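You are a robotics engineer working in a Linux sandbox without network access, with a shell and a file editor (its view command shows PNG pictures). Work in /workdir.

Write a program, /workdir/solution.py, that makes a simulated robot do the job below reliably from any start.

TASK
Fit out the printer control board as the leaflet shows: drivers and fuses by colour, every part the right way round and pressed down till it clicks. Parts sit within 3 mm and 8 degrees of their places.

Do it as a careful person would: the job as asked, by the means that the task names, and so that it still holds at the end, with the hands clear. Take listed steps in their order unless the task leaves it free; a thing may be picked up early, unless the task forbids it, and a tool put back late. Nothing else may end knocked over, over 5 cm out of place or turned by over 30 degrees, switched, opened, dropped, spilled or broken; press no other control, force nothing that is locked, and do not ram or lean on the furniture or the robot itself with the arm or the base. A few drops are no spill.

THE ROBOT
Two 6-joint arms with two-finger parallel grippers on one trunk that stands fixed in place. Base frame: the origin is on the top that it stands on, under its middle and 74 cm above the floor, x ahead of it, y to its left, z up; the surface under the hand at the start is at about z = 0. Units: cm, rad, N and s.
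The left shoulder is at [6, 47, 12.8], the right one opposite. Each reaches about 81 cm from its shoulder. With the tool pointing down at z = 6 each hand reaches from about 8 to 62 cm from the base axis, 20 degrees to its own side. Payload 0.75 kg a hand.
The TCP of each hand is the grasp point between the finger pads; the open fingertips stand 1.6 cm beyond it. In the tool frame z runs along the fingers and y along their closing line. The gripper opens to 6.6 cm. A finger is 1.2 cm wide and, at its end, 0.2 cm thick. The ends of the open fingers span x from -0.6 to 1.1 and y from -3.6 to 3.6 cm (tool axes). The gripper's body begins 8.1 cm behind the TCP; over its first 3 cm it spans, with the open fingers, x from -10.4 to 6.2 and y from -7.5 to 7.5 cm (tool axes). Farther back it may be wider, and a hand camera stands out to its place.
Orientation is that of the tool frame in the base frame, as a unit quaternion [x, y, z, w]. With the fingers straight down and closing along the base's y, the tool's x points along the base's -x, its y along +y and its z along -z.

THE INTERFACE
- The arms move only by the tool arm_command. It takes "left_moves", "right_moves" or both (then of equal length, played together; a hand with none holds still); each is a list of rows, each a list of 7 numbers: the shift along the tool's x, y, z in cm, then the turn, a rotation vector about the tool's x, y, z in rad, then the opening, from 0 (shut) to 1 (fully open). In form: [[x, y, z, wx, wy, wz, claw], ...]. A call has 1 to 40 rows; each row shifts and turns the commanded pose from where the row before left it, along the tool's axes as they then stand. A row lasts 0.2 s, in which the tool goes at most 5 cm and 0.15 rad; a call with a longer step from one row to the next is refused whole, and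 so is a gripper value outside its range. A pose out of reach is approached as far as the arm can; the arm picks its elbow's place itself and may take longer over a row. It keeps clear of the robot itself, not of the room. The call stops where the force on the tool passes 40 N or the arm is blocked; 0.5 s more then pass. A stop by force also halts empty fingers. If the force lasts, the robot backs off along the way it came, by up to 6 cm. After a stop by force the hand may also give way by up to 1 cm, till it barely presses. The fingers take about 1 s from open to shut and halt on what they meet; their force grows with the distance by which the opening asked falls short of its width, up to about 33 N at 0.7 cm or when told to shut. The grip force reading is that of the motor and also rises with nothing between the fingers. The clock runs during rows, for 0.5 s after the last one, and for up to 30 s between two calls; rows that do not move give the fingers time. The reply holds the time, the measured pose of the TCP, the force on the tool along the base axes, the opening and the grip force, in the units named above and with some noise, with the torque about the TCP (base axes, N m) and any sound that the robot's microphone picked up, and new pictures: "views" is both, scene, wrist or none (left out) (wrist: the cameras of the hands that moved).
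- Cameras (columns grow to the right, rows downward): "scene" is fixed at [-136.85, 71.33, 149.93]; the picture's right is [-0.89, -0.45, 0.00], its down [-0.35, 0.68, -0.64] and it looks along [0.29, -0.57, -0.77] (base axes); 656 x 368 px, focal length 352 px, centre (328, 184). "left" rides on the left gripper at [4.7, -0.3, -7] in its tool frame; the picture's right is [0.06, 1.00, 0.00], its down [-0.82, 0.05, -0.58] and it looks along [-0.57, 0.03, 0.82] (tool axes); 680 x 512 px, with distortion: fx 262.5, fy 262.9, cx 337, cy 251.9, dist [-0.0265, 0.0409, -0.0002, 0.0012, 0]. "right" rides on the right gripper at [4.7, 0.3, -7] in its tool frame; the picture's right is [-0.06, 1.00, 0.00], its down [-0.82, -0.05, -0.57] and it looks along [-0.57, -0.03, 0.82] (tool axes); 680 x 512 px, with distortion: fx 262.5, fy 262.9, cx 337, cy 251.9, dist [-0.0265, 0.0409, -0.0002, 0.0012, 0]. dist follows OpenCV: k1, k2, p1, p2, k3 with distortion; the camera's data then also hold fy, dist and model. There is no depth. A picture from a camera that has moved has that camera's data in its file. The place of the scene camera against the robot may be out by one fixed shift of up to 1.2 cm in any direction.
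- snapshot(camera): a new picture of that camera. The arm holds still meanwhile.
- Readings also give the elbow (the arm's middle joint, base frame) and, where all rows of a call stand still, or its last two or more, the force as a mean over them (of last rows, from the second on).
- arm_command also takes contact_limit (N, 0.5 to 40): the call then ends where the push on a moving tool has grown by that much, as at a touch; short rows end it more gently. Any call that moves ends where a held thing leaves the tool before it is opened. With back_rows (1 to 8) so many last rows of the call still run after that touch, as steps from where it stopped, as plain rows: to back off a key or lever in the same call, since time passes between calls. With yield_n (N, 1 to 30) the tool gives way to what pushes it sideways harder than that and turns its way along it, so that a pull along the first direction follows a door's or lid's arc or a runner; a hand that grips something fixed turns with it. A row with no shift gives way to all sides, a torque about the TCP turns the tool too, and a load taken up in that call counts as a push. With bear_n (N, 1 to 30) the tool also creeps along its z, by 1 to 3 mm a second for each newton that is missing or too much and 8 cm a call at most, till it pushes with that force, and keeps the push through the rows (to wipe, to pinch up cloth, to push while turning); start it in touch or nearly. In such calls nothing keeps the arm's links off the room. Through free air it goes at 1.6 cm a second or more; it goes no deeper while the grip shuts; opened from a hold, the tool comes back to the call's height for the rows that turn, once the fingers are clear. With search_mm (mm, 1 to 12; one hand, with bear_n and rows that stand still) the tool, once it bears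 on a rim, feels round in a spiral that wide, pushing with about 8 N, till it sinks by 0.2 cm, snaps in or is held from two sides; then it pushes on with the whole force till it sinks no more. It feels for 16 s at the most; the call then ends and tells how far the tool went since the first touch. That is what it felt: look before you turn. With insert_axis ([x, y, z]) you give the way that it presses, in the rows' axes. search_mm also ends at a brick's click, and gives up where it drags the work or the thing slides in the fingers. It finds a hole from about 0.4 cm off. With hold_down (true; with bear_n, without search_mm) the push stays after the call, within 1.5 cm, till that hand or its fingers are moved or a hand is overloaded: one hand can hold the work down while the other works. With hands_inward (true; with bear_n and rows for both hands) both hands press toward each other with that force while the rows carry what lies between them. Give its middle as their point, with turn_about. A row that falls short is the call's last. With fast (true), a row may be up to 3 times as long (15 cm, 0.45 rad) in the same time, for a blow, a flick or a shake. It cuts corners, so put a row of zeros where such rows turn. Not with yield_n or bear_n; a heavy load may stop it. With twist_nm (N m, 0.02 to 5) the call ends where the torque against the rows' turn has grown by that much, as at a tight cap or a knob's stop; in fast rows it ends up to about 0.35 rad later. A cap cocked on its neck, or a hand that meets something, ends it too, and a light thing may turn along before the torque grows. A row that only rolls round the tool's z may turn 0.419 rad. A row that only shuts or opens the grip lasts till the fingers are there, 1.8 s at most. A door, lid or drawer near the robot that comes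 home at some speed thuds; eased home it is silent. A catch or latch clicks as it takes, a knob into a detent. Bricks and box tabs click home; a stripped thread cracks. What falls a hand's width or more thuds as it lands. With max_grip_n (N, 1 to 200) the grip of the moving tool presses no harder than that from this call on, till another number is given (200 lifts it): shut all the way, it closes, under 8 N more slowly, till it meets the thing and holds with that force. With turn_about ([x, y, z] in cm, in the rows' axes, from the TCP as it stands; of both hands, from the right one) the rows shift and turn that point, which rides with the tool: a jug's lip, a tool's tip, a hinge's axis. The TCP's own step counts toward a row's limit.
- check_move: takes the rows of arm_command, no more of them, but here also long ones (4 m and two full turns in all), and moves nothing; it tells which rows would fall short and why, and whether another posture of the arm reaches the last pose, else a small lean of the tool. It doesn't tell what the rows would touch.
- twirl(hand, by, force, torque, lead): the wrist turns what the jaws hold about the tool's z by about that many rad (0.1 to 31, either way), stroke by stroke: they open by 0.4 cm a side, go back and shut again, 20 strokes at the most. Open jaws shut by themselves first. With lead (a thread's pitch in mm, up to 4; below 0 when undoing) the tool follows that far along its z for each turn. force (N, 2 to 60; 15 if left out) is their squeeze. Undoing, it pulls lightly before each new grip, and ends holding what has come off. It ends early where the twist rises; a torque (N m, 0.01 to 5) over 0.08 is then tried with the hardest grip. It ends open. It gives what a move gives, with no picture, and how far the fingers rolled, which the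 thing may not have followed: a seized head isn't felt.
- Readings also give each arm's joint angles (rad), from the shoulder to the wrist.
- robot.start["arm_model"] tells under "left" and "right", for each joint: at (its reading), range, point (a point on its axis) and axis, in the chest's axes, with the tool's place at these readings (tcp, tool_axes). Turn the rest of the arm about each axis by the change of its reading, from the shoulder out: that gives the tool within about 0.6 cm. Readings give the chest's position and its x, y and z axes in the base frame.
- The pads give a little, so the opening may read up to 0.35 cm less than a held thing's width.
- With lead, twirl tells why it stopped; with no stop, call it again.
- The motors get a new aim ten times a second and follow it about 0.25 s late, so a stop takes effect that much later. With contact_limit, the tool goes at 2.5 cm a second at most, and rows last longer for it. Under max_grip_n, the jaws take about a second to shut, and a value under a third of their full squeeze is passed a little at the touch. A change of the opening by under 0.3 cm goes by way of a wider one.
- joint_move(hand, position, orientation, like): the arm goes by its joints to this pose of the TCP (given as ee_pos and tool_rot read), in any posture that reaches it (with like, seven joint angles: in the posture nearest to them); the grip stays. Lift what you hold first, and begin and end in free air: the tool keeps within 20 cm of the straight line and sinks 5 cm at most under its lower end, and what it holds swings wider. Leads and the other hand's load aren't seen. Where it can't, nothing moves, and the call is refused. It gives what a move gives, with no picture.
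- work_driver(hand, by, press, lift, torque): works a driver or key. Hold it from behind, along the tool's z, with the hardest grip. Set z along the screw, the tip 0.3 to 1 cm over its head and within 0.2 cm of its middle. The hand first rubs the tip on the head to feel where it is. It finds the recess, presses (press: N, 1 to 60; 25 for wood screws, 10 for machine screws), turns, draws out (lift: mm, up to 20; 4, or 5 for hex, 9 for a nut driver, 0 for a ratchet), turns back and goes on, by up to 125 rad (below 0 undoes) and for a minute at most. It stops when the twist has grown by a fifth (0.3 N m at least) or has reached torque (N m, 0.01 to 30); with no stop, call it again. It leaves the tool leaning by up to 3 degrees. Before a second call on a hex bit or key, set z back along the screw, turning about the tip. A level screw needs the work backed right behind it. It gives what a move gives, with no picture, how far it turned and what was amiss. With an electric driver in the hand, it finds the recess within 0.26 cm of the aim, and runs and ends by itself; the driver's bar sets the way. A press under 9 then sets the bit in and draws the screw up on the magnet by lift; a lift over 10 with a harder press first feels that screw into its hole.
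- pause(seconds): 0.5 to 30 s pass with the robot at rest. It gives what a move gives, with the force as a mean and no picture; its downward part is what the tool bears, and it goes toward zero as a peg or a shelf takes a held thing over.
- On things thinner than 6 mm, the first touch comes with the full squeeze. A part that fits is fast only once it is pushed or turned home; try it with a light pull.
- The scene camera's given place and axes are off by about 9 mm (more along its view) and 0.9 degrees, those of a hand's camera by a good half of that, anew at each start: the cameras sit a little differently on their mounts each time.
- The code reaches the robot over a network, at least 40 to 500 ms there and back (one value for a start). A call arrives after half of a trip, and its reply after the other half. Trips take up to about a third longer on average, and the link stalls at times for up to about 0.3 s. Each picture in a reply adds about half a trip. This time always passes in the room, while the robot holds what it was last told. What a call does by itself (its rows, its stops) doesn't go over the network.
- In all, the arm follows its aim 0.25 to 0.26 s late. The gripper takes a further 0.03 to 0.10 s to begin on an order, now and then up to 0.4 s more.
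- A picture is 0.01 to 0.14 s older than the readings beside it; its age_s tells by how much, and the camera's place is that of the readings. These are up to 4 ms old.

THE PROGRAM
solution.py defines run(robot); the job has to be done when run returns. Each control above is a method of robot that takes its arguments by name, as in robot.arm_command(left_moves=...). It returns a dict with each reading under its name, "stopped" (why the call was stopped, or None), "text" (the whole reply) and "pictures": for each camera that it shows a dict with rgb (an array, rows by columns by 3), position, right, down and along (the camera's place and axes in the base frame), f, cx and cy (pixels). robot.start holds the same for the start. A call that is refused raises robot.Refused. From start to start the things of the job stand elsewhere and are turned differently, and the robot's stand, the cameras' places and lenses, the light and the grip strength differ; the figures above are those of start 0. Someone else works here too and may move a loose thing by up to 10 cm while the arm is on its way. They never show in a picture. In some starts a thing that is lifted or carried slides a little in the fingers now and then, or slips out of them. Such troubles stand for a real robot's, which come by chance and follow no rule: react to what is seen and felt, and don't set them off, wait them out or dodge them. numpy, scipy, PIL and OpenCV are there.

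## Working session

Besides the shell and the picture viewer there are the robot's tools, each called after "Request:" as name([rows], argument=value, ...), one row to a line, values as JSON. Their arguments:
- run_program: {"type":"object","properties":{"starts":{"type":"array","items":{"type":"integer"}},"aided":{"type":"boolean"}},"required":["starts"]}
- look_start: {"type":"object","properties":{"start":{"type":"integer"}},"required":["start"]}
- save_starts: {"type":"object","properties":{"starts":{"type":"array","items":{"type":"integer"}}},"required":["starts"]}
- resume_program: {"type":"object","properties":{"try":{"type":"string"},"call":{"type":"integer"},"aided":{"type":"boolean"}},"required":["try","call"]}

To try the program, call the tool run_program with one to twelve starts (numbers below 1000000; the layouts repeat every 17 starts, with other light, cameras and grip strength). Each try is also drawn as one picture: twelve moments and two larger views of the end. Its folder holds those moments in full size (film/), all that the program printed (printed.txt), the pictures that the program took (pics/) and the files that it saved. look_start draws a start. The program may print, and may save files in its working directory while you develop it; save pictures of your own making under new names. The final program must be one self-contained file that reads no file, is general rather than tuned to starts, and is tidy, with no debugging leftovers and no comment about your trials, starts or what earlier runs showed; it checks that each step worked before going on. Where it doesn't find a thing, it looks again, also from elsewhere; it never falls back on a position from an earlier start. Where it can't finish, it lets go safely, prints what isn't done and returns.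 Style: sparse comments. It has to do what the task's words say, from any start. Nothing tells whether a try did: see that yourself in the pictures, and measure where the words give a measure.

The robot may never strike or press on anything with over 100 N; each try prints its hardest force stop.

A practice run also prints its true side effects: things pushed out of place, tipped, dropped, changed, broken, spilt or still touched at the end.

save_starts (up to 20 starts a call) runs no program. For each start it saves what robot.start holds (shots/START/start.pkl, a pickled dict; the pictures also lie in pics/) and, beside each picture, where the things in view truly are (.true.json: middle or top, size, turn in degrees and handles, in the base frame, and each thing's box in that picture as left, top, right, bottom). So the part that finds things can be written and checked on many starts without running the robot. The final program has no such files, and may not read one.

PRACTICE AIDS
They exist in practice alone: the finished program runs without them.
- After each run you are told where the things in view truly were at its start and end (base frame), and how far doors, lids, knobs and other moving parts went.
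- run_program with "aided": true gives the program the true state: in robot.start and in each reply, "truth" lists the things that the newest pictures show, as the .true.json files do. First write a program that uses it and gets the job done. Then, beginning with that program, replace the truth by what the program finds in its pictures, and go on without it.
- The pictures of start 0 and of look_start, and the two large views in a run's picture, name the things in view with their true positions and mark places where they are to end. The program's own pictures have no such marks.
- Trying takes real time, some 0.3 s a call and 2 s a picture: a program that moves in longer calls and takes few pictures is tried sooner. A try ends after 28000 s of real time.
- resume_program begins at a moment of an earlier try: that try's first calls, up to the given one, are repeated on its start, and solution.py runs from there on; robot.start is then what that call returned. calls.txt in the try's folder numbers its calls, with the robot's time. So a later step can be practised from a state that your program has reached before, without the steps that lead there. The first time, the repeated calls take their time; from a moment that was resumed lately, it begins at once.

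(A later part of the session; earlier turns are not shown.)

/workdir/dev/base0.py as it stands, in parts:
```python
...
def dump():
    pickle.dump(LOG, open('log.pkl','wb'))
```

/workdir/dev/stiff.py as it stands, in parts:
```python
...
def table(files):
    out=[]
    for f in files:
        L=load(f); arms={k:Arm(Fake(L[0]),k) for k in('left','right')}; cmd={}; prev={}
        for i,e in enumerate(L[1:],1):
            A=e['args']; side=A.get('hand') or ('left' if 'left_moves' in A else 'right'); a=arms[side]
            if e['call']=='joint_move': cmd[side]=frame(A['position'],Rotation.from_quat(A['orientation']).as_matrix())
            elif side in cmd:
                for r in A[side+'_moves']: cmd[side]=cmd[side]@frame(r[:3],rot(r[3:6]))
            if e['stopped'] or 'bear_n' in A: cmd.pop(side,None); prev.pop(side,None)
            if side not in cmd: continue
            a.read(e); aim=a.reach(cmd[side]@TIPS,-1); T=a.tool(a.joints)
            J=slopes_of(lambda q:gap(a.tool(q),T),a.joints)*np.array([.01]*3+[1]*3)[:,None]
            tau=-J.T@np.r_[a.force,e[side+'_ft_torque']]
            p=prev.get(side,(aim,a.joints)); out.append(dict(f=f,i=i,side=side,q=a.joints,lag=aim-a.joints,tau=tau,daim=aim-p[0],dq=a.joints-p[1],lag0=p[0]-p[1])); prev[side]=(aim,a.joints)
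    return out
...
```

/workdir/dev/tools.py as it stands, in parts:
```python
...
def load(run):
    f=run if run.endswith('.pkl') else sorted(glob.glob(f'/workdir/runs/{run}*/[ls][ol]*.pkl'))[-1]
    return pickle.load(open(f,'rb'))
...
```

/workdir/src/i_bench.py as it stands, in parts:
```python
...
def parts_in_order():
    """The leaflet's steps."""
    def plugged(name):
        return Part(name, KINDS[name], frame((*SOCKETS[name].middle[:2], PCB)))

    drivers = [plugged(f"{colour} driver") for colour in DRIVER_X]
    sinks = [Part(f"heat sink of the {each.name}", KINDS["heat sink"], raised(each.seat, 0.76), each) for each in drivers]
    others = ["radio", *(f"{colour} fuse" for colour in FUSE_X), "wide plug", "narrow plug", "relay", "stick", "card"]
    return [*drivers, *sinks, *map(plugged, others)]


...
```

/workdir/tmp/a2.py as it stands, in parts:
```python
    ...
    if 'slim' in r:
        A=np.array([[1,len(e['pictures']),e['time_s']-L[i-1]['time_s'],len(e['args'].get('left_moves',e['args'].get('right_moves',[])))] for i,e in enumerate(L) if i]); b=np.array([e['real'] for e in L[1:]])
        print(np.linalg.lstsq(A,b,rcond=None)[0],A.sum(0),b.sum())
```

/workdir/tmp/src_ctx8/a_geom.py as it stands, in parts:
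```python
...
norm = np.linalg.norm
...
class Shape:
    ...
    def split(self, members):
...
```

```bash
cd /workdir; cat > tmp/a.py <<'E'
from replay import *
import sys
f=sys.argv[1]; a,b=map(int,sys.argv[2:4]); pat=sys.argv[4].split(',')
L=load('/workdir/runs/%s/slim.pkl'%f) if 0 else load('/workdir/runs/%s/log.pkl'%f)
for i in range(a,b):
    e=L[i]
    if e.get('heard'): print(i,'HEARD',e['heard'])
    for t in e.get('truth') or []:
        if any(p in t['name'] for p in pat) and (t['centre'][2]>1.5 or 'sink' not in t['name']): print(i,t['name'],np.round(t['centre'],2),t['yaw'],t['tilt'])
E
./py tmp/a.py 026_start38 136 320 "purple,sink"
```

```text
136 purple motor driver [32.1  4.   2. ] -90.0 0
137 purple motor driver [32.1  4.   2. ] -90.0 0
138 purple motor driver [32.1  4.   2. ] -90.0 0
139 purple motor driver [32.1  4.   2. ] -90.0 0
150 heat sink [44.3 13.1  3.3] 82.0 0
151 heat sink [32.1  3.9  5.4] 90.0 1
152 heat sink [32.   3.9  5.3] 90.0 1
153 purple motor driver [32.1  4.   2. ] -90.0 0
153 heat sink [32.   4.   4.3] 90.0 1
154 purple motor driver [32.1  4.   2. ] -90.0 0
154 heat sink [32.   4.2  3.7] 90.0 1
155 purple motor driver [32.1  4.   2. ] -90.0 0
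155 heat sink [31.9  4.1  3.7] 90.0 1
156 purple motor driver [32.1  4.   2. ] -90.0 0
156 heat sink [32.1  3.9  3.6] 90.0 1
157 purple motor driver [32.1  4.   2. ] -90.0 0
157 heat sink [32.   4.   3.6] 90.0 1
158 purple motor driver [32.1  4.   2. ] -90.0 0
158 heat sink [32.   4.   3.4] 90.0 1
159 HEARD snap, pop
159 purple motor driver [32.1  4.   2. ] -90.0 1
159 heat sink [32.1  4.1  3.1] 90.0 1
160 purple motor driver [32.   4.1  3.3] -90.0 1
160 heat sink [32.   4.1  4.3] 90.0 1
161 purple motor driver [31.9  4.1  4.4] -90.0 1
161 heat sink [31.9  4.1  5.4] 90.0 1
162 purple motor driver [32.   4.1  4.4] -90.0 1
162 heat sink [32.   4.1  5.5] 90.0 1
163 purple motor driver [32.   3.9  3.2] -90.0 1
163 heat sink [32.   4.   4.3] 90.0 1
164 purple motor driver [31.9  4.1  3. ] -90.0 0
164 heat sink [31.9  4.1  4.1] 90.0 0
165 purple motor driver [32.   4.1  2.7] -91.0 0
165 heat sink [32.   4.1  3.8] 90.0 0
166 purple motor driver [32.1  4.   2.6] -90.0 0
166 heat sink [32.1  4.   3.7] 90.0 0
167 purple motor driver [32.1  4.   2.2] -90.0 0
167 heat sink [32.1  4.   3.3] 90.0 0
168 purple motor driver [32.1  4.   2. ] -90.0 0
168 heat sink [32.1  4.   3.1] 90.0 0
169 purple motor driver [32.1  4.   2. ] -90.0 0
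169 heat sink [32.1  4.   3. ] 90.0 0
170 purple motor driver [32.1  4.   2. ] -90.0 0
170 heat sink [32.1  4.   3. ] 90.0 0
171 purple motor driver [32.1  4.   2. ] -90.0 0
171 heat sink [32.1  4.   3. ] 90.0 0
172 purple motor driver [32.1  4.   2. ] -90.0 0
172 heat sink [32.1  4.   3.1] 90.0 0
173 purple motor driver [32.1  4.   2. ] -90.0 0
173 heat sink [32.1  4.   3.1] 90.0 0
174 purple motor driver [32.1  4.   2. ] -90.0 0
174 heat sink [32.1  4.   3.1] 90.0 0
175 purple motor driver [32.1  4.   2. ] -90.0 0
175 heat sink [32.1  4.   3.1] 90.0 0
176 purple motor driver [32.1  4.   2. ] -90.0 0
176 heat sink [32.1  4.   3.1] 90.0 0
177 purple motor driver [32.1  4.   2. ] -90.0 0
177 heat sink [32.1  4.   3.1] 90.0 0
178 purple motor driver [32.1  4.   2. ] -90.0 0
178 heat sink [32.1  4.   3.1] 90.0 0
179 purple motor driver [32.1  4.   2. ] -90.0 0
179 heat sink [32.1  4.   3.1] 90.0 0
180 purple motor driver [32.1  4.   2. ] -90.0 0
180 heat sink [32.1  4.   3.1] 90.0 0
181 purple motor driver [32.1  3.9  2. ] -90.0 3
181 heat sink [32.2  3.9  3.1] 90.0 3
182 purple motor driver [32.1  4.   2. ] -90.0 1
182 heat sink [32.1  4.   3. ] 90.0 1
183 purple motor driver [32.1  4.   2. ] -90.0 0
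183 heat sink [32.1  4.   3. ] 90.0 1
184 purple motor driver [32.1  4.   2. ] -90.0 1
184 heat sink [32.1  4.   3. ] 90.0 1
185 purple motor driver [32.1  4.   2. ] -90.0 1
185 heat sink [32.1  4.   3. ] 90.0 1
186 purple motor driver [32.1  4.   2. ] -90.0 0
186 heat sink [32.1  4.   3.1] 90.0 0
187 purple motor driver [32.1  4.   2. ] -90.0 0
187 heat sink [32.1  4.   3.1] 90.0 0
188 purple motor driver [32.1  4.   2. ] -90.0 0
188 heat sink [32.1  4.   3.1] 90.0 0
189 purple motor driver [32.1  4.   2. ] -90.0 0
189 heat sink [32.1  4.   3.1] 90.0 0
190 purple motor driver [32.1  4.   2. ] -90.0 0
190 heat sink [32.1  4.   3.1] 90.0 0
191 purple motor driver [32.1  4.   2. ] -90.0 0
191 heat sink [32.1  4.   3.1] 90.0 0
192 purple motor driver [32.1  4.   2. ] -90.0 0
192 heat sink [32.1  4.   3.1] 90.0 0
193 purple motor driver [32.1  4.   2. ] -90.0 0
193 heat sink [32.1  4.   3.1] 90.0 0
194 purple motor driver [32.1  4.   2. ] -90.0 0
194 heat sink [32.1  4.   3.1] 90.0 0
195 purple motor driver [32.   4.1  4.5] -90.0 1
195 heat sink [32.   4.1  5.6] 90.0 1
196 purple motor driver [32.   3.8  4.4] -90.0 0
196 heat sink [32.   3.9  5.5] 90.0 0
197 purple motor driver [32.   3.9  4.4] -90.0 0
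197 heat sink [32.   3.9  5.5] 90.0 0
198 purple motor driver [32.1  4.   3.4] -90.0 0
198 heat sink [32.1  4.   4.4] 90.0 0
199 purple motor driver [31.9  4.2  2.7] -90.0 1
199 heat sink [31.9  4.2  3.8] 90.0 1
200 purple motor driver [32.1  4.   2.7] -90.0 1
200 heat sink [32.1  4.   3.7] 90.0 1
201 purple motor driver [32.1  4.   2.4] -90.0 1
201 heat sink [32.1  4.   3.5] 90.0 1
202 purple motor driver [32.1  4.1  2. ] -90.0 0
202 heat sink [32.1  4.1  3.1] 90.0 1
203 purple motor driver [32.1  4.   2. ] -90.0 0
203 heat sink [32.1  4.   3. ] 90.0 0
204 purple motor driver [32.1  4.   2. ] -90.0 0
204 heat sink [32.1  4.   3. ] 90.0 0
205 purple motor driver [32.1  4.   2. ] -90.0 0
205 heat sink [32.1  4.   3. ] 90.0 1
206 purple motor driver [32.1  4.   2. ] -90.0 0
206 heat sink [32.1  4.   3. ] 90.0 1
207 purple motor driver [32.1  4.   2. ] -90.0 0
207 heat sink [32.1  4.   3.1] 90.0 0
208 purple motor driver [32.1  4.   2. ] -90.0 0
208 heat sink [32.1  4.   3.1] 90.0 0
209 purple motor driver [32.1  4.   2. ] -90.0 0
209 heat sink [32.1  4.   3.1] 90.0 0
210 purple motor driver [32.1  4.   2. ] -90.0 0
210 heat sink [32.1  4.   3.1] 90.0 0
211 purple motor driver [32.1  4.   2. ] -90.0 0
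211 heat sink [32.1  4.   3.1] 90.0 0
212 purple motor driver [32.1  4.   2. ] -90.0 0
212 heat sink [32.1  4.   3.1] 90.0 0
213 purple motor driver [32.1  4.   2. ] -90.0 0
213 heat sink [32.1  4.   3.1] 90.0 0
214 purple motor driver [32.1  4.   2. ] -90.0 0
214 heat sink [32.1  4.   3.1] 90.0 0
215 purple motor driver [32.1  4.   2. ] -90.0 1
215 heat sink [32.1  4.   3.1] 90.0 1
216 purple motor driver [32.1  4.   2. ] -90.0 1
216 heat sink [32.1  4.   3. ] 90.0 1
217 purple motor driver [32.1  4.   2. ] -90.0 0
217 heat sink [32.1  4.   3. ] 90.0 1
218 purple motor driver [32.1  4.   2. ] -90.0 1
218 heat sink [32.1  4.   3. ] 90.0 1
219 purple motor driver [32.1  4.   2. ] -90.0 1
219 heat sink [32.1  4.   3. ] 90.0 2
220 purple motor driver [32.1  4.   2. ] -90.0 0
220 heat sink [32.1  4.   3.1] 90.0 0
221 purple motor driver [32.1  4.   2. ] -90.0 0
221 heat sink [32.1  4.   3.1] 90.0 0
222 purple motor driver [32.1  4.   2. ] -90.0 0
222 heat sink [32.1  4.   3.1] 90.0 0
223 purple motor driver [32.1  4.   2. ] -90.0 0
223 heat sink [32.1  4.   3.1] 90.0 0
224 purple motor driver [32.1  4.   2. ] -90.0 0
224 heat sink [32.1  4.   3.1] 90.0 0
225 purple motor driver [32.1  4.   2. ] -90.0 0
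225 heat sink [32.1  4.   3.1] 90.0 0
226 purple motor driver [32.1  4.   2. ] -90.0 0
226 heat sink [32.1  4.   3.1] 90.0 0
227 purple motor driver [32.1  4.   2. ] -90.0 0
227 heat sink [32.1  4.   3.1] 90.0 0
228 purple motor driver [32.1  4.   2. ] -90.0 0
228 heat sink [32.1  4.   3.1] 90.0 0
229 purple motor driver [32.1  4.   2. ] -90.0 0
229 heat sink [32.1  4.   3.1] 90.0 0
230 purple motor driver [32.1  4.   2. ] -90.0 0
230 heat sink [32.1  4.   3.1] 90.0 0
231 purple motor driver [32.1  4.   2. ] -90.0 1
231 heat sink [32.1  4.   3.1] 90.0 1
232 purple motor driver [32.1  4.   4.6] -90.0 1
232 heat sink [32.   4.   5.6] 90.0 1
233 purple motor driver [32.   3.9  4.2] -90.0 1
233 heat sink [32.   3.9  5.2] 90.0 1
234 purple motor driver [32.   3.9  4.1] -90.0 2
234 heat sink [32.   4.   5.2] 90.0 2
235 purple motor driver [32.   4.2  3.1] -90.0 1
235 heat sink [32.   4.2  4.1] 90.0 1
236 purple motor driver [31.8  4.1  2.8] -90.0 1
236 heat sink [31.8  4.1  3.8] 90.0 1
237 purple motor driver [32.   4.   2.7] -90.0 1
237 heat sink [31.9  4.   3.7] 90.0 1
238 purple motor driver [32.2  3.9  2.7] -90.0 2
238 heat sink [32.1  3.9  3.8] 90.0 2
239 purple motor driver [32.3  3.8  2.7] -90.0 2
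239 heat sink [32.3  3.8  3.7] 90.0 2
240 purple motor driver [32.1  4.   2.4] -90.0 1
240 heat sink [32.   4.   3.4] 90.0 1
241 purple motor driver [32.1  4.   2.1] -90.0 1
241 heat sink [32.   4.1  3.2] 90.0 1
242 purple motor driver [32.1  4.   2. ] -90.0 1
242 heat sink [32.1  4.   3. ] 90.0 1
243 purple motor driver [32.1  4.   2. ] -90.0 1
243 heat sink [32.1  4.   3. ] 90.0 1
244 purple motor driver [32.1  4.   2. ] -90.0 0
244 heat sink [32.1  4.   3. ] 90.0 1
245 purple motor driver [32.1  4.   2. ] -90.0 1
245 heat sink [32.1  4.   3. ] 90.0 1
246 purple motor driver [32.1  4.   2. ] -90.0 0
246 heat sink [32.1  4.   3.1] 90.0 0
247 purple motor driver [32.1  4.   2. ] -90.0 0
247 heat sink [32.1  4.   3.1] 90.0 0
248 purple motor driver [32.1  4.   2. ] -90.0 0
248 heat sink [32.1  4.   3.1] 90.0 0
249 purple motor driver [32.1  4.   2. ] -90.0 0
249 heat sink [32.1  4.   3.1] 90.0 0
250 purple motor driver [32.1  4.   2. ] -90.0 0
250 heat sink [32.1  4.   3.1] 90.0 0
251 purple motor driver [32.1  4.   2. ] -90.0 0
251 heat sink [32.1  4.   3.1] 90.0 0
252 purple motor driver [32.1  4.   2. ] -90.0 0
252 heat sink [32.1  4.   3.1] 90.0 0
253 purple motor driver [32.1  4.   2. ] -90.0 0
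253 heat sink [32.1  4.   3.1] 90.0 0
254 purple motor driver [32.1  4.   2. ] -90.0 0
254 heat sink [32.1  4.   3.1] 90.0 0
255 purple motor driver [32.1  4.   2. ] -90.0 0
255 heat sink [32.1  4.   3.1] 90.0 0
256 purple motor driver [32.1  4.   2. ] -90.0 0
256 heat sink [32.1  4.   3. ] 90.0 0
257 purple motor driver [32.1  4.   2. ] -90.0 1
257 heat sink [32.1  4.   3. ] 90.0 1
258 purple motor driver [32.1  4.   2. ] -90.0 0
258 heat sink [32.1  4.   3. ] 90.0 0
259 purple motor driver [32.1  4.   2. ] -90.0 1
259 heat sink [32.1  4.   3. ] 90.0 1
260 purple motor driver [32.1  4.   2. ] -90.0 0
260 heat sink [32.1  4.   3.1] 90.0 0
261 purple motor driver [32.1  4.   2. ] -90.0 0
261 heat sink [32.1  4.   3.1] 90.0 0
262 purple motor driver [32.1  4.   2. ] -90.0 0
262 heat sink [32.1  4.   3.1] 90.0 0
263 purple motor driver [32.1  4.   2. ] -90.0 0
263 heat sink [32.1  4.   3.1] 90.0 0
264 purple motor driver [32.1  4.   2. ] -90.0 0
264 heat sink [32.1  4.   3.1] 90.0 0
265 purple motor driver [32.1  4.   2. ] -90.0 0
265 heat sink [32.1  4.   3.1] 90.0 0
266 purple motor driver [32.1  4.   2. ] -90.0 0
266 heat sink [32.1  4.   3.1] 90.0 0
267 purple motor driver [32.1  4.   2. ] -90.0 0
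267 heat sink [32.1  4.   3.1] 90.0 0
268 purple motor driver [32.1  4.   2. ] -90.0 0
268 heat sink [32.1  4.   3.1] 90.0 0
269 purple motor driver [32.   4.1  4.5] -90.0 0
269 heat sink [32.   4.1  5.5] 90.0 0
270 purple motor driver [32.1  3.9  4.4] -90.0 1
270 heat sink [32.1  3.9  5.5] 90.0 1
271 purple motor driver [32.   3.9  4.3] -90.0 1
271 heat sink [32.   3.9  5.3] 90.0 1
272 purple motor driver [32.1  4.1  3.4] -91.0 1
272 heat sink [32.1  4.1  4.5] 90.0 1
273 purple motor driver [31.9  4.6  2.9] -90.0 1
273 heat sink [31.9  4.6  4. ] 90.0 1
274 purple motor driver [32.   4.4  2.9] -90.0 0
274 heat sink [32.   4.4  4. ] 90.0 0
275 purple motor driver [32.1  4.3  2.7] -90.0 0
275 heat sink [32.1  4.3  3.8] 90.0 0
276 purple motor driver [32.1  4.2  2.6] -90.0 0
276 heat sink [32.1  4.2  3.7] 90.0 0
277 purple motor driver [32.1  4.4  2.6] -90.0 0
277 heat sink [32.1  4.4  3.7] 90.0 0
278 purple motor driver [31.9  4.6  2. ] -90.0 1
278 heat sink [31.9  4.5  3.1] 90.0 1
279 purple motor driver [32.   4.4  2. ] -90.0 1
279 heat sink [32.   4.4  3. ] 90.0 1
280 purple motor driver [32.   4.4  2. ] -90.0 0
280 heat sink [32.   4.4  3. ] 90.0 0
281 purple motor driver [32.   4.4  2. ] -90.0 0
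281 heat sink [32.   4.4  3. ] 90.0 0
282 purple motor driver [32.3  4.6  3.2] -90.0 0
282 heat sink [32.3  4.6  4.3] 90.0 0
283 purple motor driver [17.2 -0.2  1.7] -91.0 0
283 heat sink [17.2 -0.2  2.8] 89.0 0
284 purple motor driver [17.3 -0.1  1.6] -90.0 0
284 heat sink [17.4 -0.1  2.6] 90.0 0
285 purple motor driver [17.5  0.2  0.5] -90.0 0
285 heat sink [17.5  0.2  1.6] 90.0 0
286 purple motor driver [17.5  0.1  0.5] -90.0 0
286 heat sink [17.5  0.1  1.6] 90.0 1
287 purple motor driver [17.5  0.   0.5] -90.0 0
287 heat sink [17.5  0.   1.6] 90.0 1
288 purple motor driver [17.5  0.   0.6] -90.0 0
288 heat sink [17.5  0.   1.6] 90.0 0
289 purple motor driver [17.5  0.   0.6] -90.0 0
289 heat sink [17.5  0.   1.6] 90.0 0
290 purple motor driver [17.5  0.   0.6] -90.0 0
290 heat sink [17.5  0.   1.6] 90.0 0
291 purple motor driver [17.5  0.   0.6] -90.0 0
291 heat sink [17.5  0.   1.6] 90.0 0
292 purple motor driver [17.5  0.   0.6] -90.0 0
292 heat sink [17.5  0.   1.6] 90.0 0
293 purple motor driver [17.5  0.   0.6] -90.0 0
293 heat sink [17.5  0.   1.6] 90.0 0
294 purple motor driver [17.5  0.   0.6] -90.0 0
294 heat sink [17.5  0.   1.6] 90.0 0
295 purple motor driver [17.5  0.   0.6] -90.0 0
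295 heat sink [17.5  0.   1.6] 90.0 0
296 purple motor driver [17.5  0.   0.6] -90.0 0
296 heat sink [17.5  0.   1.6] 90.0 0
297 purple motor driver [17.5  0.   0.6] -90.0 0
297 heat sink [17.5  0.   1.6] 90.0 0
298 purple motor driver [17.5  0.   0.6] -90.0 0
298 heat sink [17.5  0.   1.6] 90.0 0
299 purple motor driver [17.5  0.1  0.6] -91.0 0
299 heat sink [17.5  0.1  1.6] 90.0 0
300 purple motor driver [17.5  0.2  2.9] -91.0 0
300 heat sink [17.5  0.2  4. ] 90.0 0
301 purple motor driver [32.2  3.9  4.3] -90.0 1
301 heat sink [32.1  3.9  5.3] 90.0 1
302 purple motor driver [32.1  4.   4.3] -90.0 1
302 heat sink [32.1  4.   5.3] 90.0 1
303 purple motor driver [32.   3.9  3.3] -90.0 1
303 heat sink [32.   3.9  4.3] 90.0 1
304 purple motor driver [31.8  4.1  2.9] -90.0 0
304 heat sink [31.8  4.1  3.9] 90.0 0
305 purple motor driver [32.1  4.1  2.6] -90.0 1
305 heat sink [32.1  4.1  3.7] 90.0 1
306 purple motor driver [32.   4.   2.6] -90.0 0
306 heat sink [32.   4.   3.6] 90.0 0
307 purple motor driver [32.   4.   2.5] -90.0 0
307 heat sink [32.   4.   3.6] 90.0 0
308 purple motor driver [32.1  4.   2.3] -90.0 1
308 heat sink [32.1  4.   3.3] 90.0 1
309 purple motor driver [32.1  4.   2. ] -90.0 0
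309 heat sink [32.1  4.   3. ] 90.0 0
310 purple motor driver [32.1  4.   2. ] -90.0 0
310 heat sink [32.1  4.   3. ] 90.0 0
311 purple motor driver [32.1  4.   2. ] -90.0 0
311 heat sink [32.1  4.   3. ] 90.0 0
312 purple motor driver [32.1  4.   2. ] -90.0 0
312 heat sink [32.1  4.   3. ] 90.0 0
313 purple motor driver [32.1  4.   2. ] -90.0 0
313 heat sink [32.1  4.   3. ] 90.0 0
314 purple motor driver [32.1  4.   2. ] -90.0 0
314 heat sink [32.1  4.   3.1] 90.0 0
315 purple motor driver [32.1  4.   2. ] -90.0 0
315 heat sink [32.1  4.   3.1] 90.0 0
```

```bash
cd /workdir; cat > tmp/a.py <<'E'
from replay import *
import sys
np.set_printoptions(precision=1,suppress=True,linewidth=220)
rows=[]
for f in sorted(glob.glob('/workdir/runs/02[0-6]_start*')+glob.glob('/workdir/runs/01[6-9]_start*')):
    try: L=load(f+'/slim.pkl')
    except Exception as x: continue
    cur=None; last=None
    for i,e in enumerate(L):
        h=e.get('heard')
        if h and cur and (('sink' in cur and tag in('down','poise')) or 'pop' in str(h)):
            side='left' if 'left_moves' in e['args'] or e['args'].get('hand')=='left' else 'right'
            nxt=[str(L[j].get('heard')) for j in range(i+1,min(i+4,len(L)))]
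            rows.append((f[-11:],i,cur,tag,i-ti,str(h),side,last,np.array(e[side+'_force']),np.array(e[side+'_ft_torque']),(np.array(e[side+'_ee_pos'])-L[i-1][side+'_ee_pos'])*10,nxt))
        for t,d in e.get('notes',[]):
            if 'name' in d: cur,tag,ti=d['name'],t,i
            if t in('down','poise'): last=d['miss']
pickle.dump(rows,open('tmp/rows.pkl','wb'))
for r in rows:
    if 'pop' in r[5]: print(r[0],r[1],r[2].replace('heat sink of the','S'),r[3],r[4],r[5],r[6][0],r[7],'F',r[8],'T',r[9]*100,'mv',r[10])
print(sum('sink' in r[2] and r[5].startswith('snap') for r in rows))
E
./py tmp/a.py
```

```text
021_start21 998 S purple driver down 5 pop l [-0.2  0.4 -0.7 -0.1] F [ 13.5 -18.9  -3.7] T [-7. -1. -1.] mv [-1.2  0.3  0.1]
021_start21 1037 S red driver down 1 pop l [-0.1  0.2 -0.1  0.2] F [ 5.3 -8.8 -4.1] T [-35. -23.  -5.] mv [-0.8  0.4  0. ]
021_start21 1086 S yellow driver down 1 pop r [ 0.1 -0.2 -0.1 -0.1] F [ 2.1  0.3 -6.6] T [ 13. -10.   5.] mv [-0.7 -0.3  0.4]
021_start23 896 S purple driver poise 1 pop r [-1.   1.   4.   0.2] F [ 1.2 -0.3  2.4] T [-35.  14.   4.] mv [ 0.5  1.1 -0.1]
021_start23 919 S red driver down 5 pop r [-0.2  0.3 -0.  -0.1] F [ 8.2 12.4 -2.3] T [ 29. -28.   1.] mv [-3.5 -0.5  0.1]
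021_start23 998 S yellow driver down 4 pop r [-0.7  0.4 -1.2  0. ] F [ 1.7  2.2 19. ] T [  4. -39.   2.] mv [-7.2 -3.3 -8. ]
021_start26 345 red driver down 4 pop l [ 0.1 -0.4 -1.1 -0.1] F [-1.7  0.  -2.7] T [-30.  -6.   7.] mv [0.2 0.  0.3]
021_start26 907 S purple driver down 5 pop r [ 0.  -0.  -0.4 -0. ] F [ -8.  -19.4  -1.3] T [ 16. -13.   5.] mv [0.  0.2 2.3]
021_start26 955 S yellow driver down 1 pop l [-0.9 -0.8 -2.6 -0.1] F [-9.3 22.3 -2.4] T [-19. -18.   3.] mv [ 0.5 -0.5  2.2]
021_start26 988 S pink driver poise 1 pop r [ 0.8  0.3  1.1 -0.2] F [-3.  -9.3 -0.2] T [32.  2.  5.] mv [-0.3 -0.8 -1.6]
021_start26 1368 blue fuse down 2 pop r [-0.8 -1.1 -3.6  0.2] F [-0.5  1.6 -7.5] T [ -4. -15. -26.] mv [ 0.6  3.2 13.1]
021_start26 2077 narrow plug down 3 pop r [ 4.  -0.  -5.  -0.6] F [-0.4  0.3  4.9] T [-29.   1.   1.] mv [ 3.8  1.9 11.9]
021_start34 575 yellow driver pressed 1 pop l [-0.2  0.3 -1.2  0.2] F [ 1.9 -3.6 -0.3] T [13.  8.  4.] mv [ 0.  -0.3 -1.9]
021_start34 807 S purple driver hover 1 snap, pop l [-0.2 -0.1 -1.1  0. ] F [ 4.8 -9.7  2.8] T [11. 20.  8.] mv [ 0.1  3.5 -6.2]
021_start34 828 S red driver down 1 pop r [-1.1  0.   0.1  0.1] F [ 7.9 12.8  4. ] T [-37.  10.   3.] mv [ 0.  -0.1 -0.6]
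021_start34 861 S pink driver down 1 pop r [-0.6 -0.2 -1.2  0.1] F [4.5 8.8 2.3] T [-31.   8. -18.] mv [ 0.  -0.2 -0.4]
021_start34 1159 blue fuse exam 1 pop r [-0.5 -0.2 -2.   0. ] F [10.3 14.9 -2.2] T [-20.  26.   1.] mv [ 14.2 -33.2   0.2]
021_start34 1675 relay down 3 pop r [-0.  -0.8 -4.5 -0. ] F [0.3 0.5 7.3] T [-25.  11.  -6.] mv [-3.  -2.4  5.3]
022_start21 145 S purple driver poise 1 snap, pop r [0.1 0.6 4.  0.1] F [ 9.5 18.3  6.5] T [-25.  22.  -6.] mv [-0.4  0.5 -2.5]
022_start21 215 S yellow driver poise 1 snap, pop l [ 0.4 -0.5  3.1  0.1] F [-0.5 -0.5  0.8] T [17. -3. -5.] mv [-0.3 -0.4 -2. ]
022_start21 221 S yellow driver pressed 1 pop l [ 0.5  0.  -0.  -0.1] F [ 4.7 -9.2  1.5] T [  9. -17.  -2.] mv [-2.1 -0.1 -9.8]
022_start23 170 S yellow driver pressed 1 pop l [ 0.5 -0.  -0.8  0.4] F [  5.4 -16.2   3.3] T [37.  4.  7.] mv [-0.4 -0.2 -0.5]
022_start27 226 S red driver poise 1 snap, pop r [-0.1 -0.5  3.5  0. ] F [-0.1  0.   2.8] T [-21.  25.   1.] mv [ 0.2 -0.1 -1.2]
026_start35 180 S purple driver pressed 2 pop l [-0.1 -0.4 -2.6 -0.1] F [ 2.1 -5.5  1.6] T [26. 20.  2.] mv [ 0.2 -0.4  0. ]
026_start35 241 S purple driver pressed 1 pop l [ 0.4 -0.3 -2.4 -0.2] F [ 0.8 -2.9 -7.9] T [-24. -22.  -4.] mv [ 0.8  0.9 12. ]
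026_start35 279 red driver grip 1 pop l [-0.   0.7 -1.9  0.1] F [ 0.8 -2.   4.4] T [26. 21.  2.] mv [ 0.7 -1.9 13.3]
026_start35 430 S yellow driver down 3 snap, pop l [ 0.1 -0.3 -3.  -0. ] F [ 0.   2.8 17.1] T [-28. -19. -21.] mv [ 0.6 -1.4 -1.8]
026_start36 271 S yellow driver down 1 snap, pop l [-0.1  0.1 -3.6 -0.3] F [-1.6  8.5  3.3] T [-27.  -7.  -1.] mv [ 0.1  0.4 -4.5]
026_start36 348 S yellow driver grip 1 pop r [-0.6  0.2 -2.6  0.1] F [ 2.9  3.4 -7.4] T [ 36. -20.  -2.] mv [-0.1 -0.4 24.6]
026_start36 369 S red driver pre 3 pop l [ 0.4 -0.2 -3.   0.1] F [-1.3  2.2 -0.3] T [-25. -23.  -4.] mv [ 0.1 -0.5 -0.2]
026_start36 370 S red driver grip 1 pop l [ 0.4 -0.2 -3.   0.1] F [ 0.7 -2.2 -6.7] T [-25. -22.   2.] mv [ 0.2  0.  24.5]
026_start36 398 pink driver grip 1 pop r [ 0.1 -0.  -1.4 -0. ] F [ 1.3  2.1 -7.8] T [ 26. -29.   3.] mv [-0.5 -1.  24.2]
026_start36 535 S pink driver pressed 1 pop l [ 0.3  0.3 -3.6  0. ] F [-0.9  3.9 -0.3] T [-32. -14.  -6.] mv [-0.1  0.3 -0.4]
026_start36 772 red fuse held 3 pop r [-1.  -0.7 -4.7  0.3] F [-0.9 -0.9  8.2] T [ -2.  30. -30.] mv [ 1.2  0.7 -7.2]
026_start36 888 S red driver grip 1 pop l [-0.7 -0.5 -3.5 -0.1] F [ 1.8 -3.9 -7.9] T [-30. -25.  -6.] mv [-0.1  0.6 24.3]
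026_start38 159 S purple driver down 1 snap, pop l [ 0.4 -0.2 -3.5 -0.2] F [ 3.6 -5.8  6.6] T [27.  2. -3.] mv [ 1.2  0.4 -4. ]
026_start39 330 S purple driver pressed 1 pop r [-0.2  1.2 -2.1 -0. ] F [-4.  -7.6 -1.4] T [ 18. -24.   6.] mv [-0.3 -0.1 -0.3]
026_start40 205 S yellow driver down 1 snap, pop r [-0.6 -0.5 -3.3  0. ] F [4.  5.5 5.1] T [-8. 14. -6.] mv [-0.3 -0.9 -3.4]
026_start40 396 S pink driver down 1 snap, pop l [-0.1 -0.4 -1.7 -0.2] F [ 10.2 -20.1  13. ] T [ 21.   6. -11.] mv [-0.4 -0.3 -2.2]
026_start42 250 S red driver down 1 snap, pop l [-0.2  0.3 -3.6 -0.1] F [-0.1 -0.5  7.1] T [-37.  -7.   0.] mv [ 0.4  0.5 -3.8]
77
```

```bash
cd /workdir; cat > dev/pair.py <<'E'
from replay import *
import sys
for spec in sys.argv[1:]:
    f,a,b,col=spec.split(':'); a=int(a); b=int(b); print('==',spec)
    L=load('/workdir/runs/%s/slim.pkl'%f); last=None; out=[]
    for i in range(a,min(b,len(L))):
        e=L[i]; T=e.get('truth') or []
        d=[t for t in T if t['name'].startswith(col+' motor')]
        s=''
        if d:
            d=d[0]; k=min([t for t in T if 'sink' in t['name']],key=lambda t:norm(np.subtract(t['centre'],d['centre'])),default=None)
            s='%.1f/%s'%(d['centre'][2],'%.1f'%k['centre'][2] if k and norm(np.subtract(k['centre'],d['centre'])[:2])<2 else '-')+('' if abs(d['yaw']+90)<8 else 'y%d'%d['yaw'])
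        if e.get('heard'): out.append('%d[%s]'%(i,e['heard']))
        if s and s!=last: out.append('%d:%s'%(i,s)); last=s
    print(' '.join(out))
E
./py dev/pair.py 026_start35:175:385:purple 026_start35:425:600:yellow 026_start36:268:500:yellow 026_start36:360:390:red 026_start36:880:900:red 026_start40:390:547:pink 026_start42:248:420:red
```

```text
== 026_start35:175:385:purple
175:2.0/3.7 177:2.0/3.3 178[snap] 178:2.0/3.1 180[pop] 193:4.4/5.5 194:4.4/5.4y89 195:4.4/5.5y90 196:3.3/4.4y89 197:2.7/3.8y89 198:2.7/3.7y89 199:2.5/3.6y90 200:2.5/3.5y90 201:2.3/3.4y90 202:2.0/3.1y90 203:2.0/3.0y90 207:2.0/3.1y90 216:2.0/3.0y90 220:2.0/3.1y90 229:4.5/5.5y90 230:4.3/5.4y90 231:4.2/5.2y90 232:3.2/4.2y90 233:3.0/4.0y90 234:2.9/3.9y90 235:2.6/3.7y90 236:2.3/3.4y90 237:2.0/3.1y90 238:2.0/3.0y90 241[pop] 241:2.0/4.2y90 242:2.0/-y90 261:2.0/4.3y90 262:2.0/3.8y90 264:2.0/3.6y90 266:2.1/3.3y90 267[snap] 267:2.0/3.0y90 269:2.0/3.1y90 279[pop] 303[snap] 317:4.5/5.6y90 318:4.4/5.4 320:3.3/4.3 321:2.8/3.9 322:2.7/3.7 323:2.6/3.7 324:2.5/3.6 325:3.6/4.6 326:4.2/5.2 328:3.2/4.3 329:2.8/3.8 330:2.7/3.7 331:2.5/3.6 332:2.3/3.4 333:2.0/3.1 334:2.0/3.0 338:2.0/3.1 347:2.0/3.0 351:2.0/3.1 363:4.5/5.6 364:4.3/5.3 366:3.3/4.3 367:3.0/4.1 368:2.9/4.0 369:2.9/3.9 370:2.5/3.6 371:2.2/3.2 372:2.0/3.0 375:3.1/4.2 376:1.6/2.6 378:0.5/1.6 381:0.6/1.6
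== 026_start35:425:600:yellow
425:2.0/3.7 427:2.0/3.5 428:2.0/3.2 430[snap, pop] 430:2.0/3.0 431:3.2/4.3 432:4.6/5.6 433:4.5/5.6 434:3.5/4.6 435:3.0/4.0 436:2.8/3.8 438:2.6/3.7 439:2.1/3.2 440:2.0/3.0 443:3.1/4.1 444:1.5/2.6 446:0.5/1.6 449:0.6/1.6 462:3.1/4.1 463:4.4/5.4y90 464:4.4/5.5y90 465:3.3/4.4y90 466:2.7/3.8y90 467:2.7/3.7y90 468:2.5/3.6y90 469:2.2/3.3y90 470:2.0/3.0y90 474:2.0/3.1y90 485:2.0/3.0y90 489:2.0/3.1y90 498:4.4/5.4y90 499:4.3/5.4y90 500:4.2/5.3y90 501:3.3/4.3y90 502:2.9/3.9y90 503:2.8/3.8y90 504:2.6/3.6y90 505:2.2/3.2y90 506:2.0/3.0y90 510:3.2/4.3y90 511:1.3/2.4y120 513:0.5/1.6y120 516:0.6/1.6y120 529:2.9/4.0y120 530:4.2/5.3y90 532:3.2/4.2y90 533:2.8/3.8y90 534:2.7/3.8y90 535:2.6/3.7y90 537:3.8/4.9y90 538:4.4/5.4y90 539:4.2/5.3y90 540:3.4/4.5y90 541:2.8/3.9y90 542:2.6/3.7y90 545:2.4/3.5y90 546:2.0/3.0y90 551:2.0/3.1y90 560:2.0/3.0y90 564:2.0/3.1y90 572:4.5/5.5y90 573:4.3/5.3 574:4.1/5.1 575:3.1/4.2 576:3.0/4.0 577:2.8/3.9 578:2.7/3.7 579:2.6/3.7 580:2.4/3.5 581:2.0/3.1 582:2.0/3.0 586:2.0/3.1 595:2.0/3.0 599:2.0/3.1
== 026_start36:268:500:yellow
268:2.0/3.6 270:2.0/3.5 271[snap, pop] 271:2.0/3.1 272:3.2/4.2 273:4.4/5.5 275:3.4/4.4 276:2.8/3.8 277:2.7/3.8 278:2.5/3.5 279:2.4/3.5 280:2.0/3.0 284:2.0/3.1 295:2.0/3.0 299:2.0/3.1 309:2.1/3.1 310:4.6/5.6 311:4.3/5.4y91 312:4.3/5.4y90 313:3.3/4.4y90 314:2.9/3.9y90 315:2.6/3.6y90 317:2.3/3.4y90 318:2.0/3.1y90 319:2.0/3.0y90 323:2.0/3.1y90 332:2.0/3.0y90 336:2.0/3.1y90 348[pop] 348:2.0/-y90 349:2.0/5.4y90 351:2.0/4.4y90 352:2.0/4.0y90 353:2.0/3.9y90 354:2.0/3.7y90 355:2.0/3.6y90 356:2.0/3.5y90 357[snap] 357:2.0/3.0y90 359:2.0/3.1y90 369[pop] 370[pop] 386[snap] 398[pop] 423[snap] 441:4.5/5.6y90 442:4.2/5.3 444:3.3/4.4 445:2.9/3.9 446:2.6/3.7 448:2.6/3.6 449:3.7/4.8 450:4.4/5.4 451:4.2/5.3 452:3.3/4.4 453:3.0/4.1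 454:2.6/3.7 455:2.5/3.6 456:2.4/3.4 457:2.1/3.2 458:2.0/3.0 462:2.0/3.1 471:2.0/3.0 475:2.0/3.1 486:4.5/5.6 487:4.2/5.3y90 489:3.3/4.4y90 490:2.7/3.7y90 491:2.5/3.6y90 492:2.1/3.2y90 493:2.0/3.0y90 498:2.0/3.1y90
== 026_start36:360:390:red
360:2.0/3.1 369[pop] 370[pop] 370:2.0/- 373:2.0/4.4 374:2.0/3.7 375:2.0/3.6 377:2.0/4.9 378:2.0/5.3 379:2.0/5.4 380:2.0/4.4 381:2.0/3.9 382:2.0/3.6 384:2.0/3.5 385:2.0/3.2 386[snap] 386:2.0/3.0 388:2.0/3.1
== 026_start36:880:900:red
880:2.0/3.1 888[pop] 888:2.0/- 889:2.0/5.4 891:2.0/4.3 892:2.0/4.0 893:2.0/3.8 894:2.0/3.5 895:2.2/3.4 896:2.2/3.3 897[snap] 897:2.0/3.0 899:2.0/3.1
== 026_start40:390:547:pink
390:2.0/4.4 391:2.0/3.8 392:2.0/3.4 393:2.0/3.5 394:2.0/3.3 396[snap, pop] 396:2.0/3.0 397:3.1/4.2 398:4.1/5.2 399:3.9/4.9 400:3.2/4.3 401:2.9/3.9 402:2.6/3.7 403:2.5/3.5 404:2.2/3.2 405:2.0/3.0 409:2.0/3.1 420:2.0/3.0 424:2.0/3.1 435:4.6/5.7 436:4.0/5.0 438:3.2/4.3 439:2.7/3.8 440:2.6/3.7 441:2.5/3.5 442:2.3/3.4 443:2.3/3.3 444:2.0/3.1 445:2.0/3.0 449:2.0/3.1 457:2.0/3.0 462:2.0/3.1 473:4.5/5.6 474:3.9/5.0y91 476:3.2/4.2y90 477:2.8/3.9y91 478:2.7/3.8y90 479:2.6/3.7y90 480:2.6/3.6y90 481:2.5/3.6y91 482:3.9/5.0y91 483:4.2/5.2y90 484:4.2/5.3y90 485:3.3/4.4y90 486:2.9/4.0y91 487:2.7/3.8y90 488:2.6/3.7y90 490:2.3/3.4y90 491:2.0/3.0y90 496:2.0/3.1y90 505:2.0/3.0y90 509:2.0/3.1y90 518:4.5/5.6y90 519:4.1/5.1y90 521:3.3/4.3y90 522:2.8/3.8y90 523:2.6/3.7y90 524:2.4/3.4y90 525:2.3/3.4y90 526:2.2/3.2y90 527:2.0/3.0y90 532:2.0/3.1y90 540:2.0/3.0y90 545:2.0/3.1y90
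== 026_start42:248:420:red
248:2.0/3.4 250[snap, pop] 250:2.0/3.0 251:3.4/4.4 252:4.3/5.3 253:4.3/5.4 254:3.4/4.5 255:2.5/3.6 256:2.3/3.4 257:2.2/3.3 258:4.1/5.1 259:4.2/5.3 261:3.2/4.2 262:2.7/3.8 263:2.7/3.7 264:2.6/3.6 265:2.4/3.4 266:2.0/3.0 270:2.0/3.1 280:2.0/3.0 284:2.0/3.1 294:2.1/3.1 295:4.6/5.6 296:4.3/5.3 298:3.2/4.3 299:2.6/3.7 301:2.5/3.6 302:2.5/3.5 303:2.3/3.3 304:2.0/3.0 309:2.0/3.1 322:4.6/5.7 323:4.1/5.1 325:3.3/4.4 326:2.7/3.7 327:2.6/3.6 328:2.4/3.5 329:2.3/3.4 331:2.0/3.0 335:3.2/4.3 336:1.6/2.6y-61 337:1.6/2.6y-60 338:0.7/1.8y-60 339:0.5/1.6y-60 341:0.6/1.6y-60 356:3.0/4.1y-60 357:4.1/5.1y89 358:4.1/5.2y90 359:3.2/4.2y90 360:2.7/3.8y90 361:2.6/3.7y90 362:2.6/3.6y90 363:2.2/3.2y90 364:2.0/3.0y90 369:2.0/3.1y90 379:2.0/3.0y90 383:2.0/3.1y90 391:4.6/5.6y90 392:4.1/5.2y90 394:3.2/4.3y90 395:3.0/4.1y90 396:2.7/3.7y90 397:2.5/3.6y90 398:2.1/3.2y90 399:2.0/3.0y90 404:2.0/3.1y90 413:2.0/3.0y90 417:2.0/3.1y90
```

```bash
cd /workdir; ls -d runs/02[23]*; ./py - <<'E'
import pickle,numpy as np
np.set_printoptions(precision=1,suppress=True,linewidth=220)
rows=pickle.load(open('/workdir/tmp/rows.pkl','rb'))
for r in rows:
    if 'sink' in r[2] and r[5].startswith('snap') and r[0]>'022': print(r[0][1:3],r[0][-2:],r[1],r[2][17:20],r[3][0],r[4],r[6][0],r[7],'F',r[8].round(),'mv',r[10],'POP' if 'pop' in r[5] else 'pop' if 'pop' in r[11] else '')
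E
```

```text
runs/022_start20
runs/022_start21
runs/022_start23
runs/022_start27
runs/023_start18
runs/023_start19
runs/023_start22
runs/023_start25
runs/023_start28
runs/023_start29
runs/023_start30
runs/023_start33
22 20 128 pur d 1 r [-0.7 -0.6 -0.7 -0. ] F [ 5.  8. 13.] mv [ 0.2 -1.1 -2.2] 
22 20 146 red p 1 r [-0.4  0.6  3.3  0. ] F [-1. -3.  6.] mv [ 0.6 -0.1 -1.4] 
22 20 166 yel d 1 r [ 0.1  0.8 -0.8  0.1] F [4. 6. 9.] mv [ 0.6  0.6 -1.3] 
22 20 188 pin d 1 l [-0.   1.4 -2.6  0. ] F [  7. -16.  14.] mv [ 0.1  0.9 -1.2] 
22 21 145 pur p 1 r [0.1 0.6 4.  0.1] F [10. 18.  6.] mv [-0.4  0.5 -2.5] POP
22 21 199 red d 1 r [-0.3 -0.5 -0.8 -0.2] F [-3. -6.  9.] mv [-0.5 -0.7 -1. ] 
22 21 215 yel p 1 l [ 0.4 -0.5  3.1  0.1] F [-0. -0.  1.] mv [-0.3 -0.4 -2. ] POP
22 21 394 pin d 1 l [-0.6  0.1 -0.6  0. ] F [-8. 19.  4.] mv [-0.3  0.1 -1.1] 
22 23 135 pur d 1 r [ 0.2 -0.1 -0.7 -0.1] F [-2. -3. 11.] mv [-0.3 -0.3 -0.9] 
22 23 153 red d 1 r [-0.5 -0.  -1.6 -0.1] F [ 3.  5. 10.] mv [ 0.4 -0.3 -1.9] 
22 23 216 pin d 1 r [-0.6 -0.6 -0.5  0. ] F [ 6.  7. 12.] mv [-0.1 -0.5 -1.2] 
22 27 205 pur d 1 l [-0.3 -0.5 -0.4 -0.1] F [ 3. -4. 11.] mv [ 0.7 -1.  -1.3] 
22 27 226 red p 1 r [-0.1 -0.5  3.5  0. ] F [-0.  0.  3.] mv [ 0.2 -0.1 -1.2] POP
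22 27 276 yel p 1 l [-0.1 -0.4  2.6 -0.2] F [-6. 15.  0.] mv [ 0.4 -0.5 -1.7] 
22 27 298 pin d 1 r [-0.  -0.2 -1.4 -0. ] F [-1. -5. 10.] mv [ 0.5 -0.5 -0.9] 
25 14 129 pur d 1 l [-0.3 -0.2 -2.5 -0.1] F [ 0. -2.  9.] mv [ 0.3 -0.3 -1. ] 
25 14 150 yel d 1 r [ 0.4  0.7 -2.1  0. ] F [0. 0. 5.] mv [ 0.9  0.2 -2.1] 
25 31 131 pur d 1 l [-0.6 -0.1 -2.6 -0.1] F [  5. -10.  12.] mv [ 0.4 -0.5 -2.4] 
25 31 154 yel d 1 r [ 0.1  0.3 -1.  -0.1] F [ 4.  7. 11.] mv [ 0.6  0.3 -1.2] 
25 32 117 pur d 1 l [ 0.2  0.2 -3.7 -0. ] F [ 4. -5.  8.] mv [ 0.1 -0.4 -3. ] 
26 35 178 pur d 1 l [-0.1 -0.4 -2.6 -0.1] F [ 2. -5.  7.] mv [ 0.6 -0.6 -2.5] pop
26 35 267 pur d 1 l [-0.   0.7 -1.9  0.1] F [ 1. -0. 10.] mv [-1.4  0.4 -2.3] 
26 35 403 red d 1 l [-0.3  0.3 -3.3 -0.1] F [ 4. -8. 11.] mv [ 0.3  0.2 -2.8] 
26 35 430 yel d 3 l [ 0.1 -0.3 -3.  -0. ] F [ 0.  3. 17.] mv [ 0.6 -1.4 -1.8] POP
26 35 616 pin d 1 r [-0.1  0.7 -3.   0.2] F [3. 5. 8.] mv [ 0.4  0.3 -3.6] 
26 36 226 pur d 1 r [ 0.3  0.  -1.8 -0.1] F [ 5. 12. 14.] mv [ 0.1 -0.3 -1.5] 
26 36 249 red d 1 l [ 0.2  0.  -1.1 -0.1] F [ 1. -2. 13.] mv [ 0.4 -0.4 -0.9] 
26 36 271 yel d 1 l [-0.1  0.1 -3.6 -0.3] F [-2.  8.  3.] mv [ 0.1  0.4 -4.5] POP
26 36 357 yel d 1 r [ 0.4 -0.2 -3.   0.1] F [-0. -2.  8.] mv [ 0.2 -1.9 -4.4] 
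26 36 386 red d 1 l [ 0.1 -0.  -1.4 -0. ] F [ 1. -1. 11.] mv [ 0.2 -0.1 -1.8] 
26 36 534 pin d 1 l [ 0.3  0.3 -3.6  0. ] F [ 2. -2.  8.] mv [ 0.9  0.2 -3.5] pop
26 36 897 red d 1 l [-0.7 -0.5 -2.3 -0.1] F [ 2. -6. 11.] mv [-0.5  0.8 -3. ] 
26 37 145 pur d 1 l [-0.2 -0.  -2.8 -0. ] F [ 1. -2.  9.] mv [-0.4 -0.2 -2.9] 
26 37 168 red d 1 r [-0.1 -0.3 -2.5  0. ] F [ 0. -2. 14.] mv [ 0.3 -0.4 -1.2] 
26 37 191 yel d 1 r [-0.2 -0.2 -3.1 -0.1] F [ 4.  8. 11.] mv [ 0.4 -0.7 -3.5] 
26 37 214 pin d 1 r [-1.5 -1.5 -3.9 -0. ] F [-3. -5.  5.] mv [-1.4 -1.8 -4.1] 
26 38 159 pur d 1 l [ 0.4 -0.2 -3.5 -0.2] F [ 4. -6.  7.] mv [ 1.2  0.4 -4. ] POP
26 38 334 red d 1 l [-0.3  0.1 -2.8  0.1] F [ 4. -5.  9.] mv [-0.1 -0.1 -2.9] 
26 38 361 yel d 1 r [ 0.   0.3 -1.9 -0.1] F [ 2. -0.  9.] mv [ 0.7  0.  -2.6] 
26 38 380 pin d 1 r [-0.7 -1.2 -2.7  0.1] F [ 5.  8. 11.] mv [-0.2 -1.4 -3.2] 
26 39 329 pur d 1 r [-0.2  1.2 -2.1 -0. ] F [ 8. 16. 10.] mv [ 0.2  0.5 -2.5] pop
26 39 490 red d 1 l [-0.1  0.  -2.5 -0. ] F [ 0. -1. 10.] mv [ 0.2 -0.3 -1.5] 
26 39 515 yel d 1 r [ 0.1  0.5 -2.7 -0.1] F [0. 0. 7.] mv [ 0.4  0.2 -2.4] 
26 39 537 pin d 1 r [-0.3  0.5 -3.9  0. ] F [2. 2. 7.] mv [ 0.   0.1 -3.9] 
26 40 145 pur d 1 r [-0.7 -0.1 -3.2 -0.1] F [ 5. 11. 14.] mv [-0.8 -0.2 -3.4] 
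26 40 173 red d 1 r [ 0.1  0.5 -2.3 -0. ] F [-1. -2.  9.] mv [ 0.5  0.1 -1.1] 
26 40 205 yel d 1 r [-0.6 -0.5 -3.3  0. ] F [4. 6. 5.] mv [-0.3 -0.9 -3.4] POP
26 40 396 pin d 1 l [-0.1 -0.4 -1.7 -0.2] F [ 10. -20.  13.] mv [-0.4 -0.3 -2.2] POP
26 41 179 pur d 1 r [-0.4 -0.6 -2.3 -0. ] F [ 0.  2. 10.] mv [-0.2 -0.8 -2.7] 
26 41 198 red d 1 l [-0.3 -0.2 -2.3 -0.2] F [  4. -11.  13.] mv [ 0.1 -0.4 -1.4] 
26 41 220 yel d 1 r [ 0.4  0.2 -2.6 -0. ] F [2. 4. 8.] mv [ 0.8  0.1 -2.9] 
26 41 249 pin d 1 r [ 0.4  0.9 -3.5  0.1] F [4. 6. 6.] mv [ 0.9  0.4 -4. ] 
26 42 227 pur d 1 r [ 0.4  0.8 -1.2  0. ] F [ 3.  5. 11.] mv [ 0.   0.4 -1. ] 
26 42 250 red d 1 l [-0.2  0.3 -3.6 -0.1] F [-0. -0.  7.] mv [ 0.4  0.5 -3.8] POP
26 42 438 yel d 1 r [-0.   0.6 -3.4 -0.3] F [4. 5. 6.] mv [ 0.2  0.2 -4.1] 
26 42 461 pin d 1 r [-0.  -0.7 -2.5 -0.1] F [ 1. -0.  9.] mv [ 0.4 -0.8 -2.4] 
26 43 132 pur d 1 r [-0.5  0.1 -3.3  0.1] F [ 5. 12. 12.] mv [-1.3 -0.3 -4.1] 
26 43 152 red d 1 l [-0.  -0.9 -2.2 -0.1] F [ 1. -2.  9.] mv [ 0.6 -1.  -1.4] 
26 43 175 yel d 1 r [ 0.2  0.5 -2.9  0.1] F [2. 3. 6.] mv [ 0.9  0.3 -3.2] 
26 43 195 pin d 1 l [-0.1 -0.5 -2.6  0.1] F [ 2. -1.  8.] mv [-0.3 -0.6 -2.8] 
```

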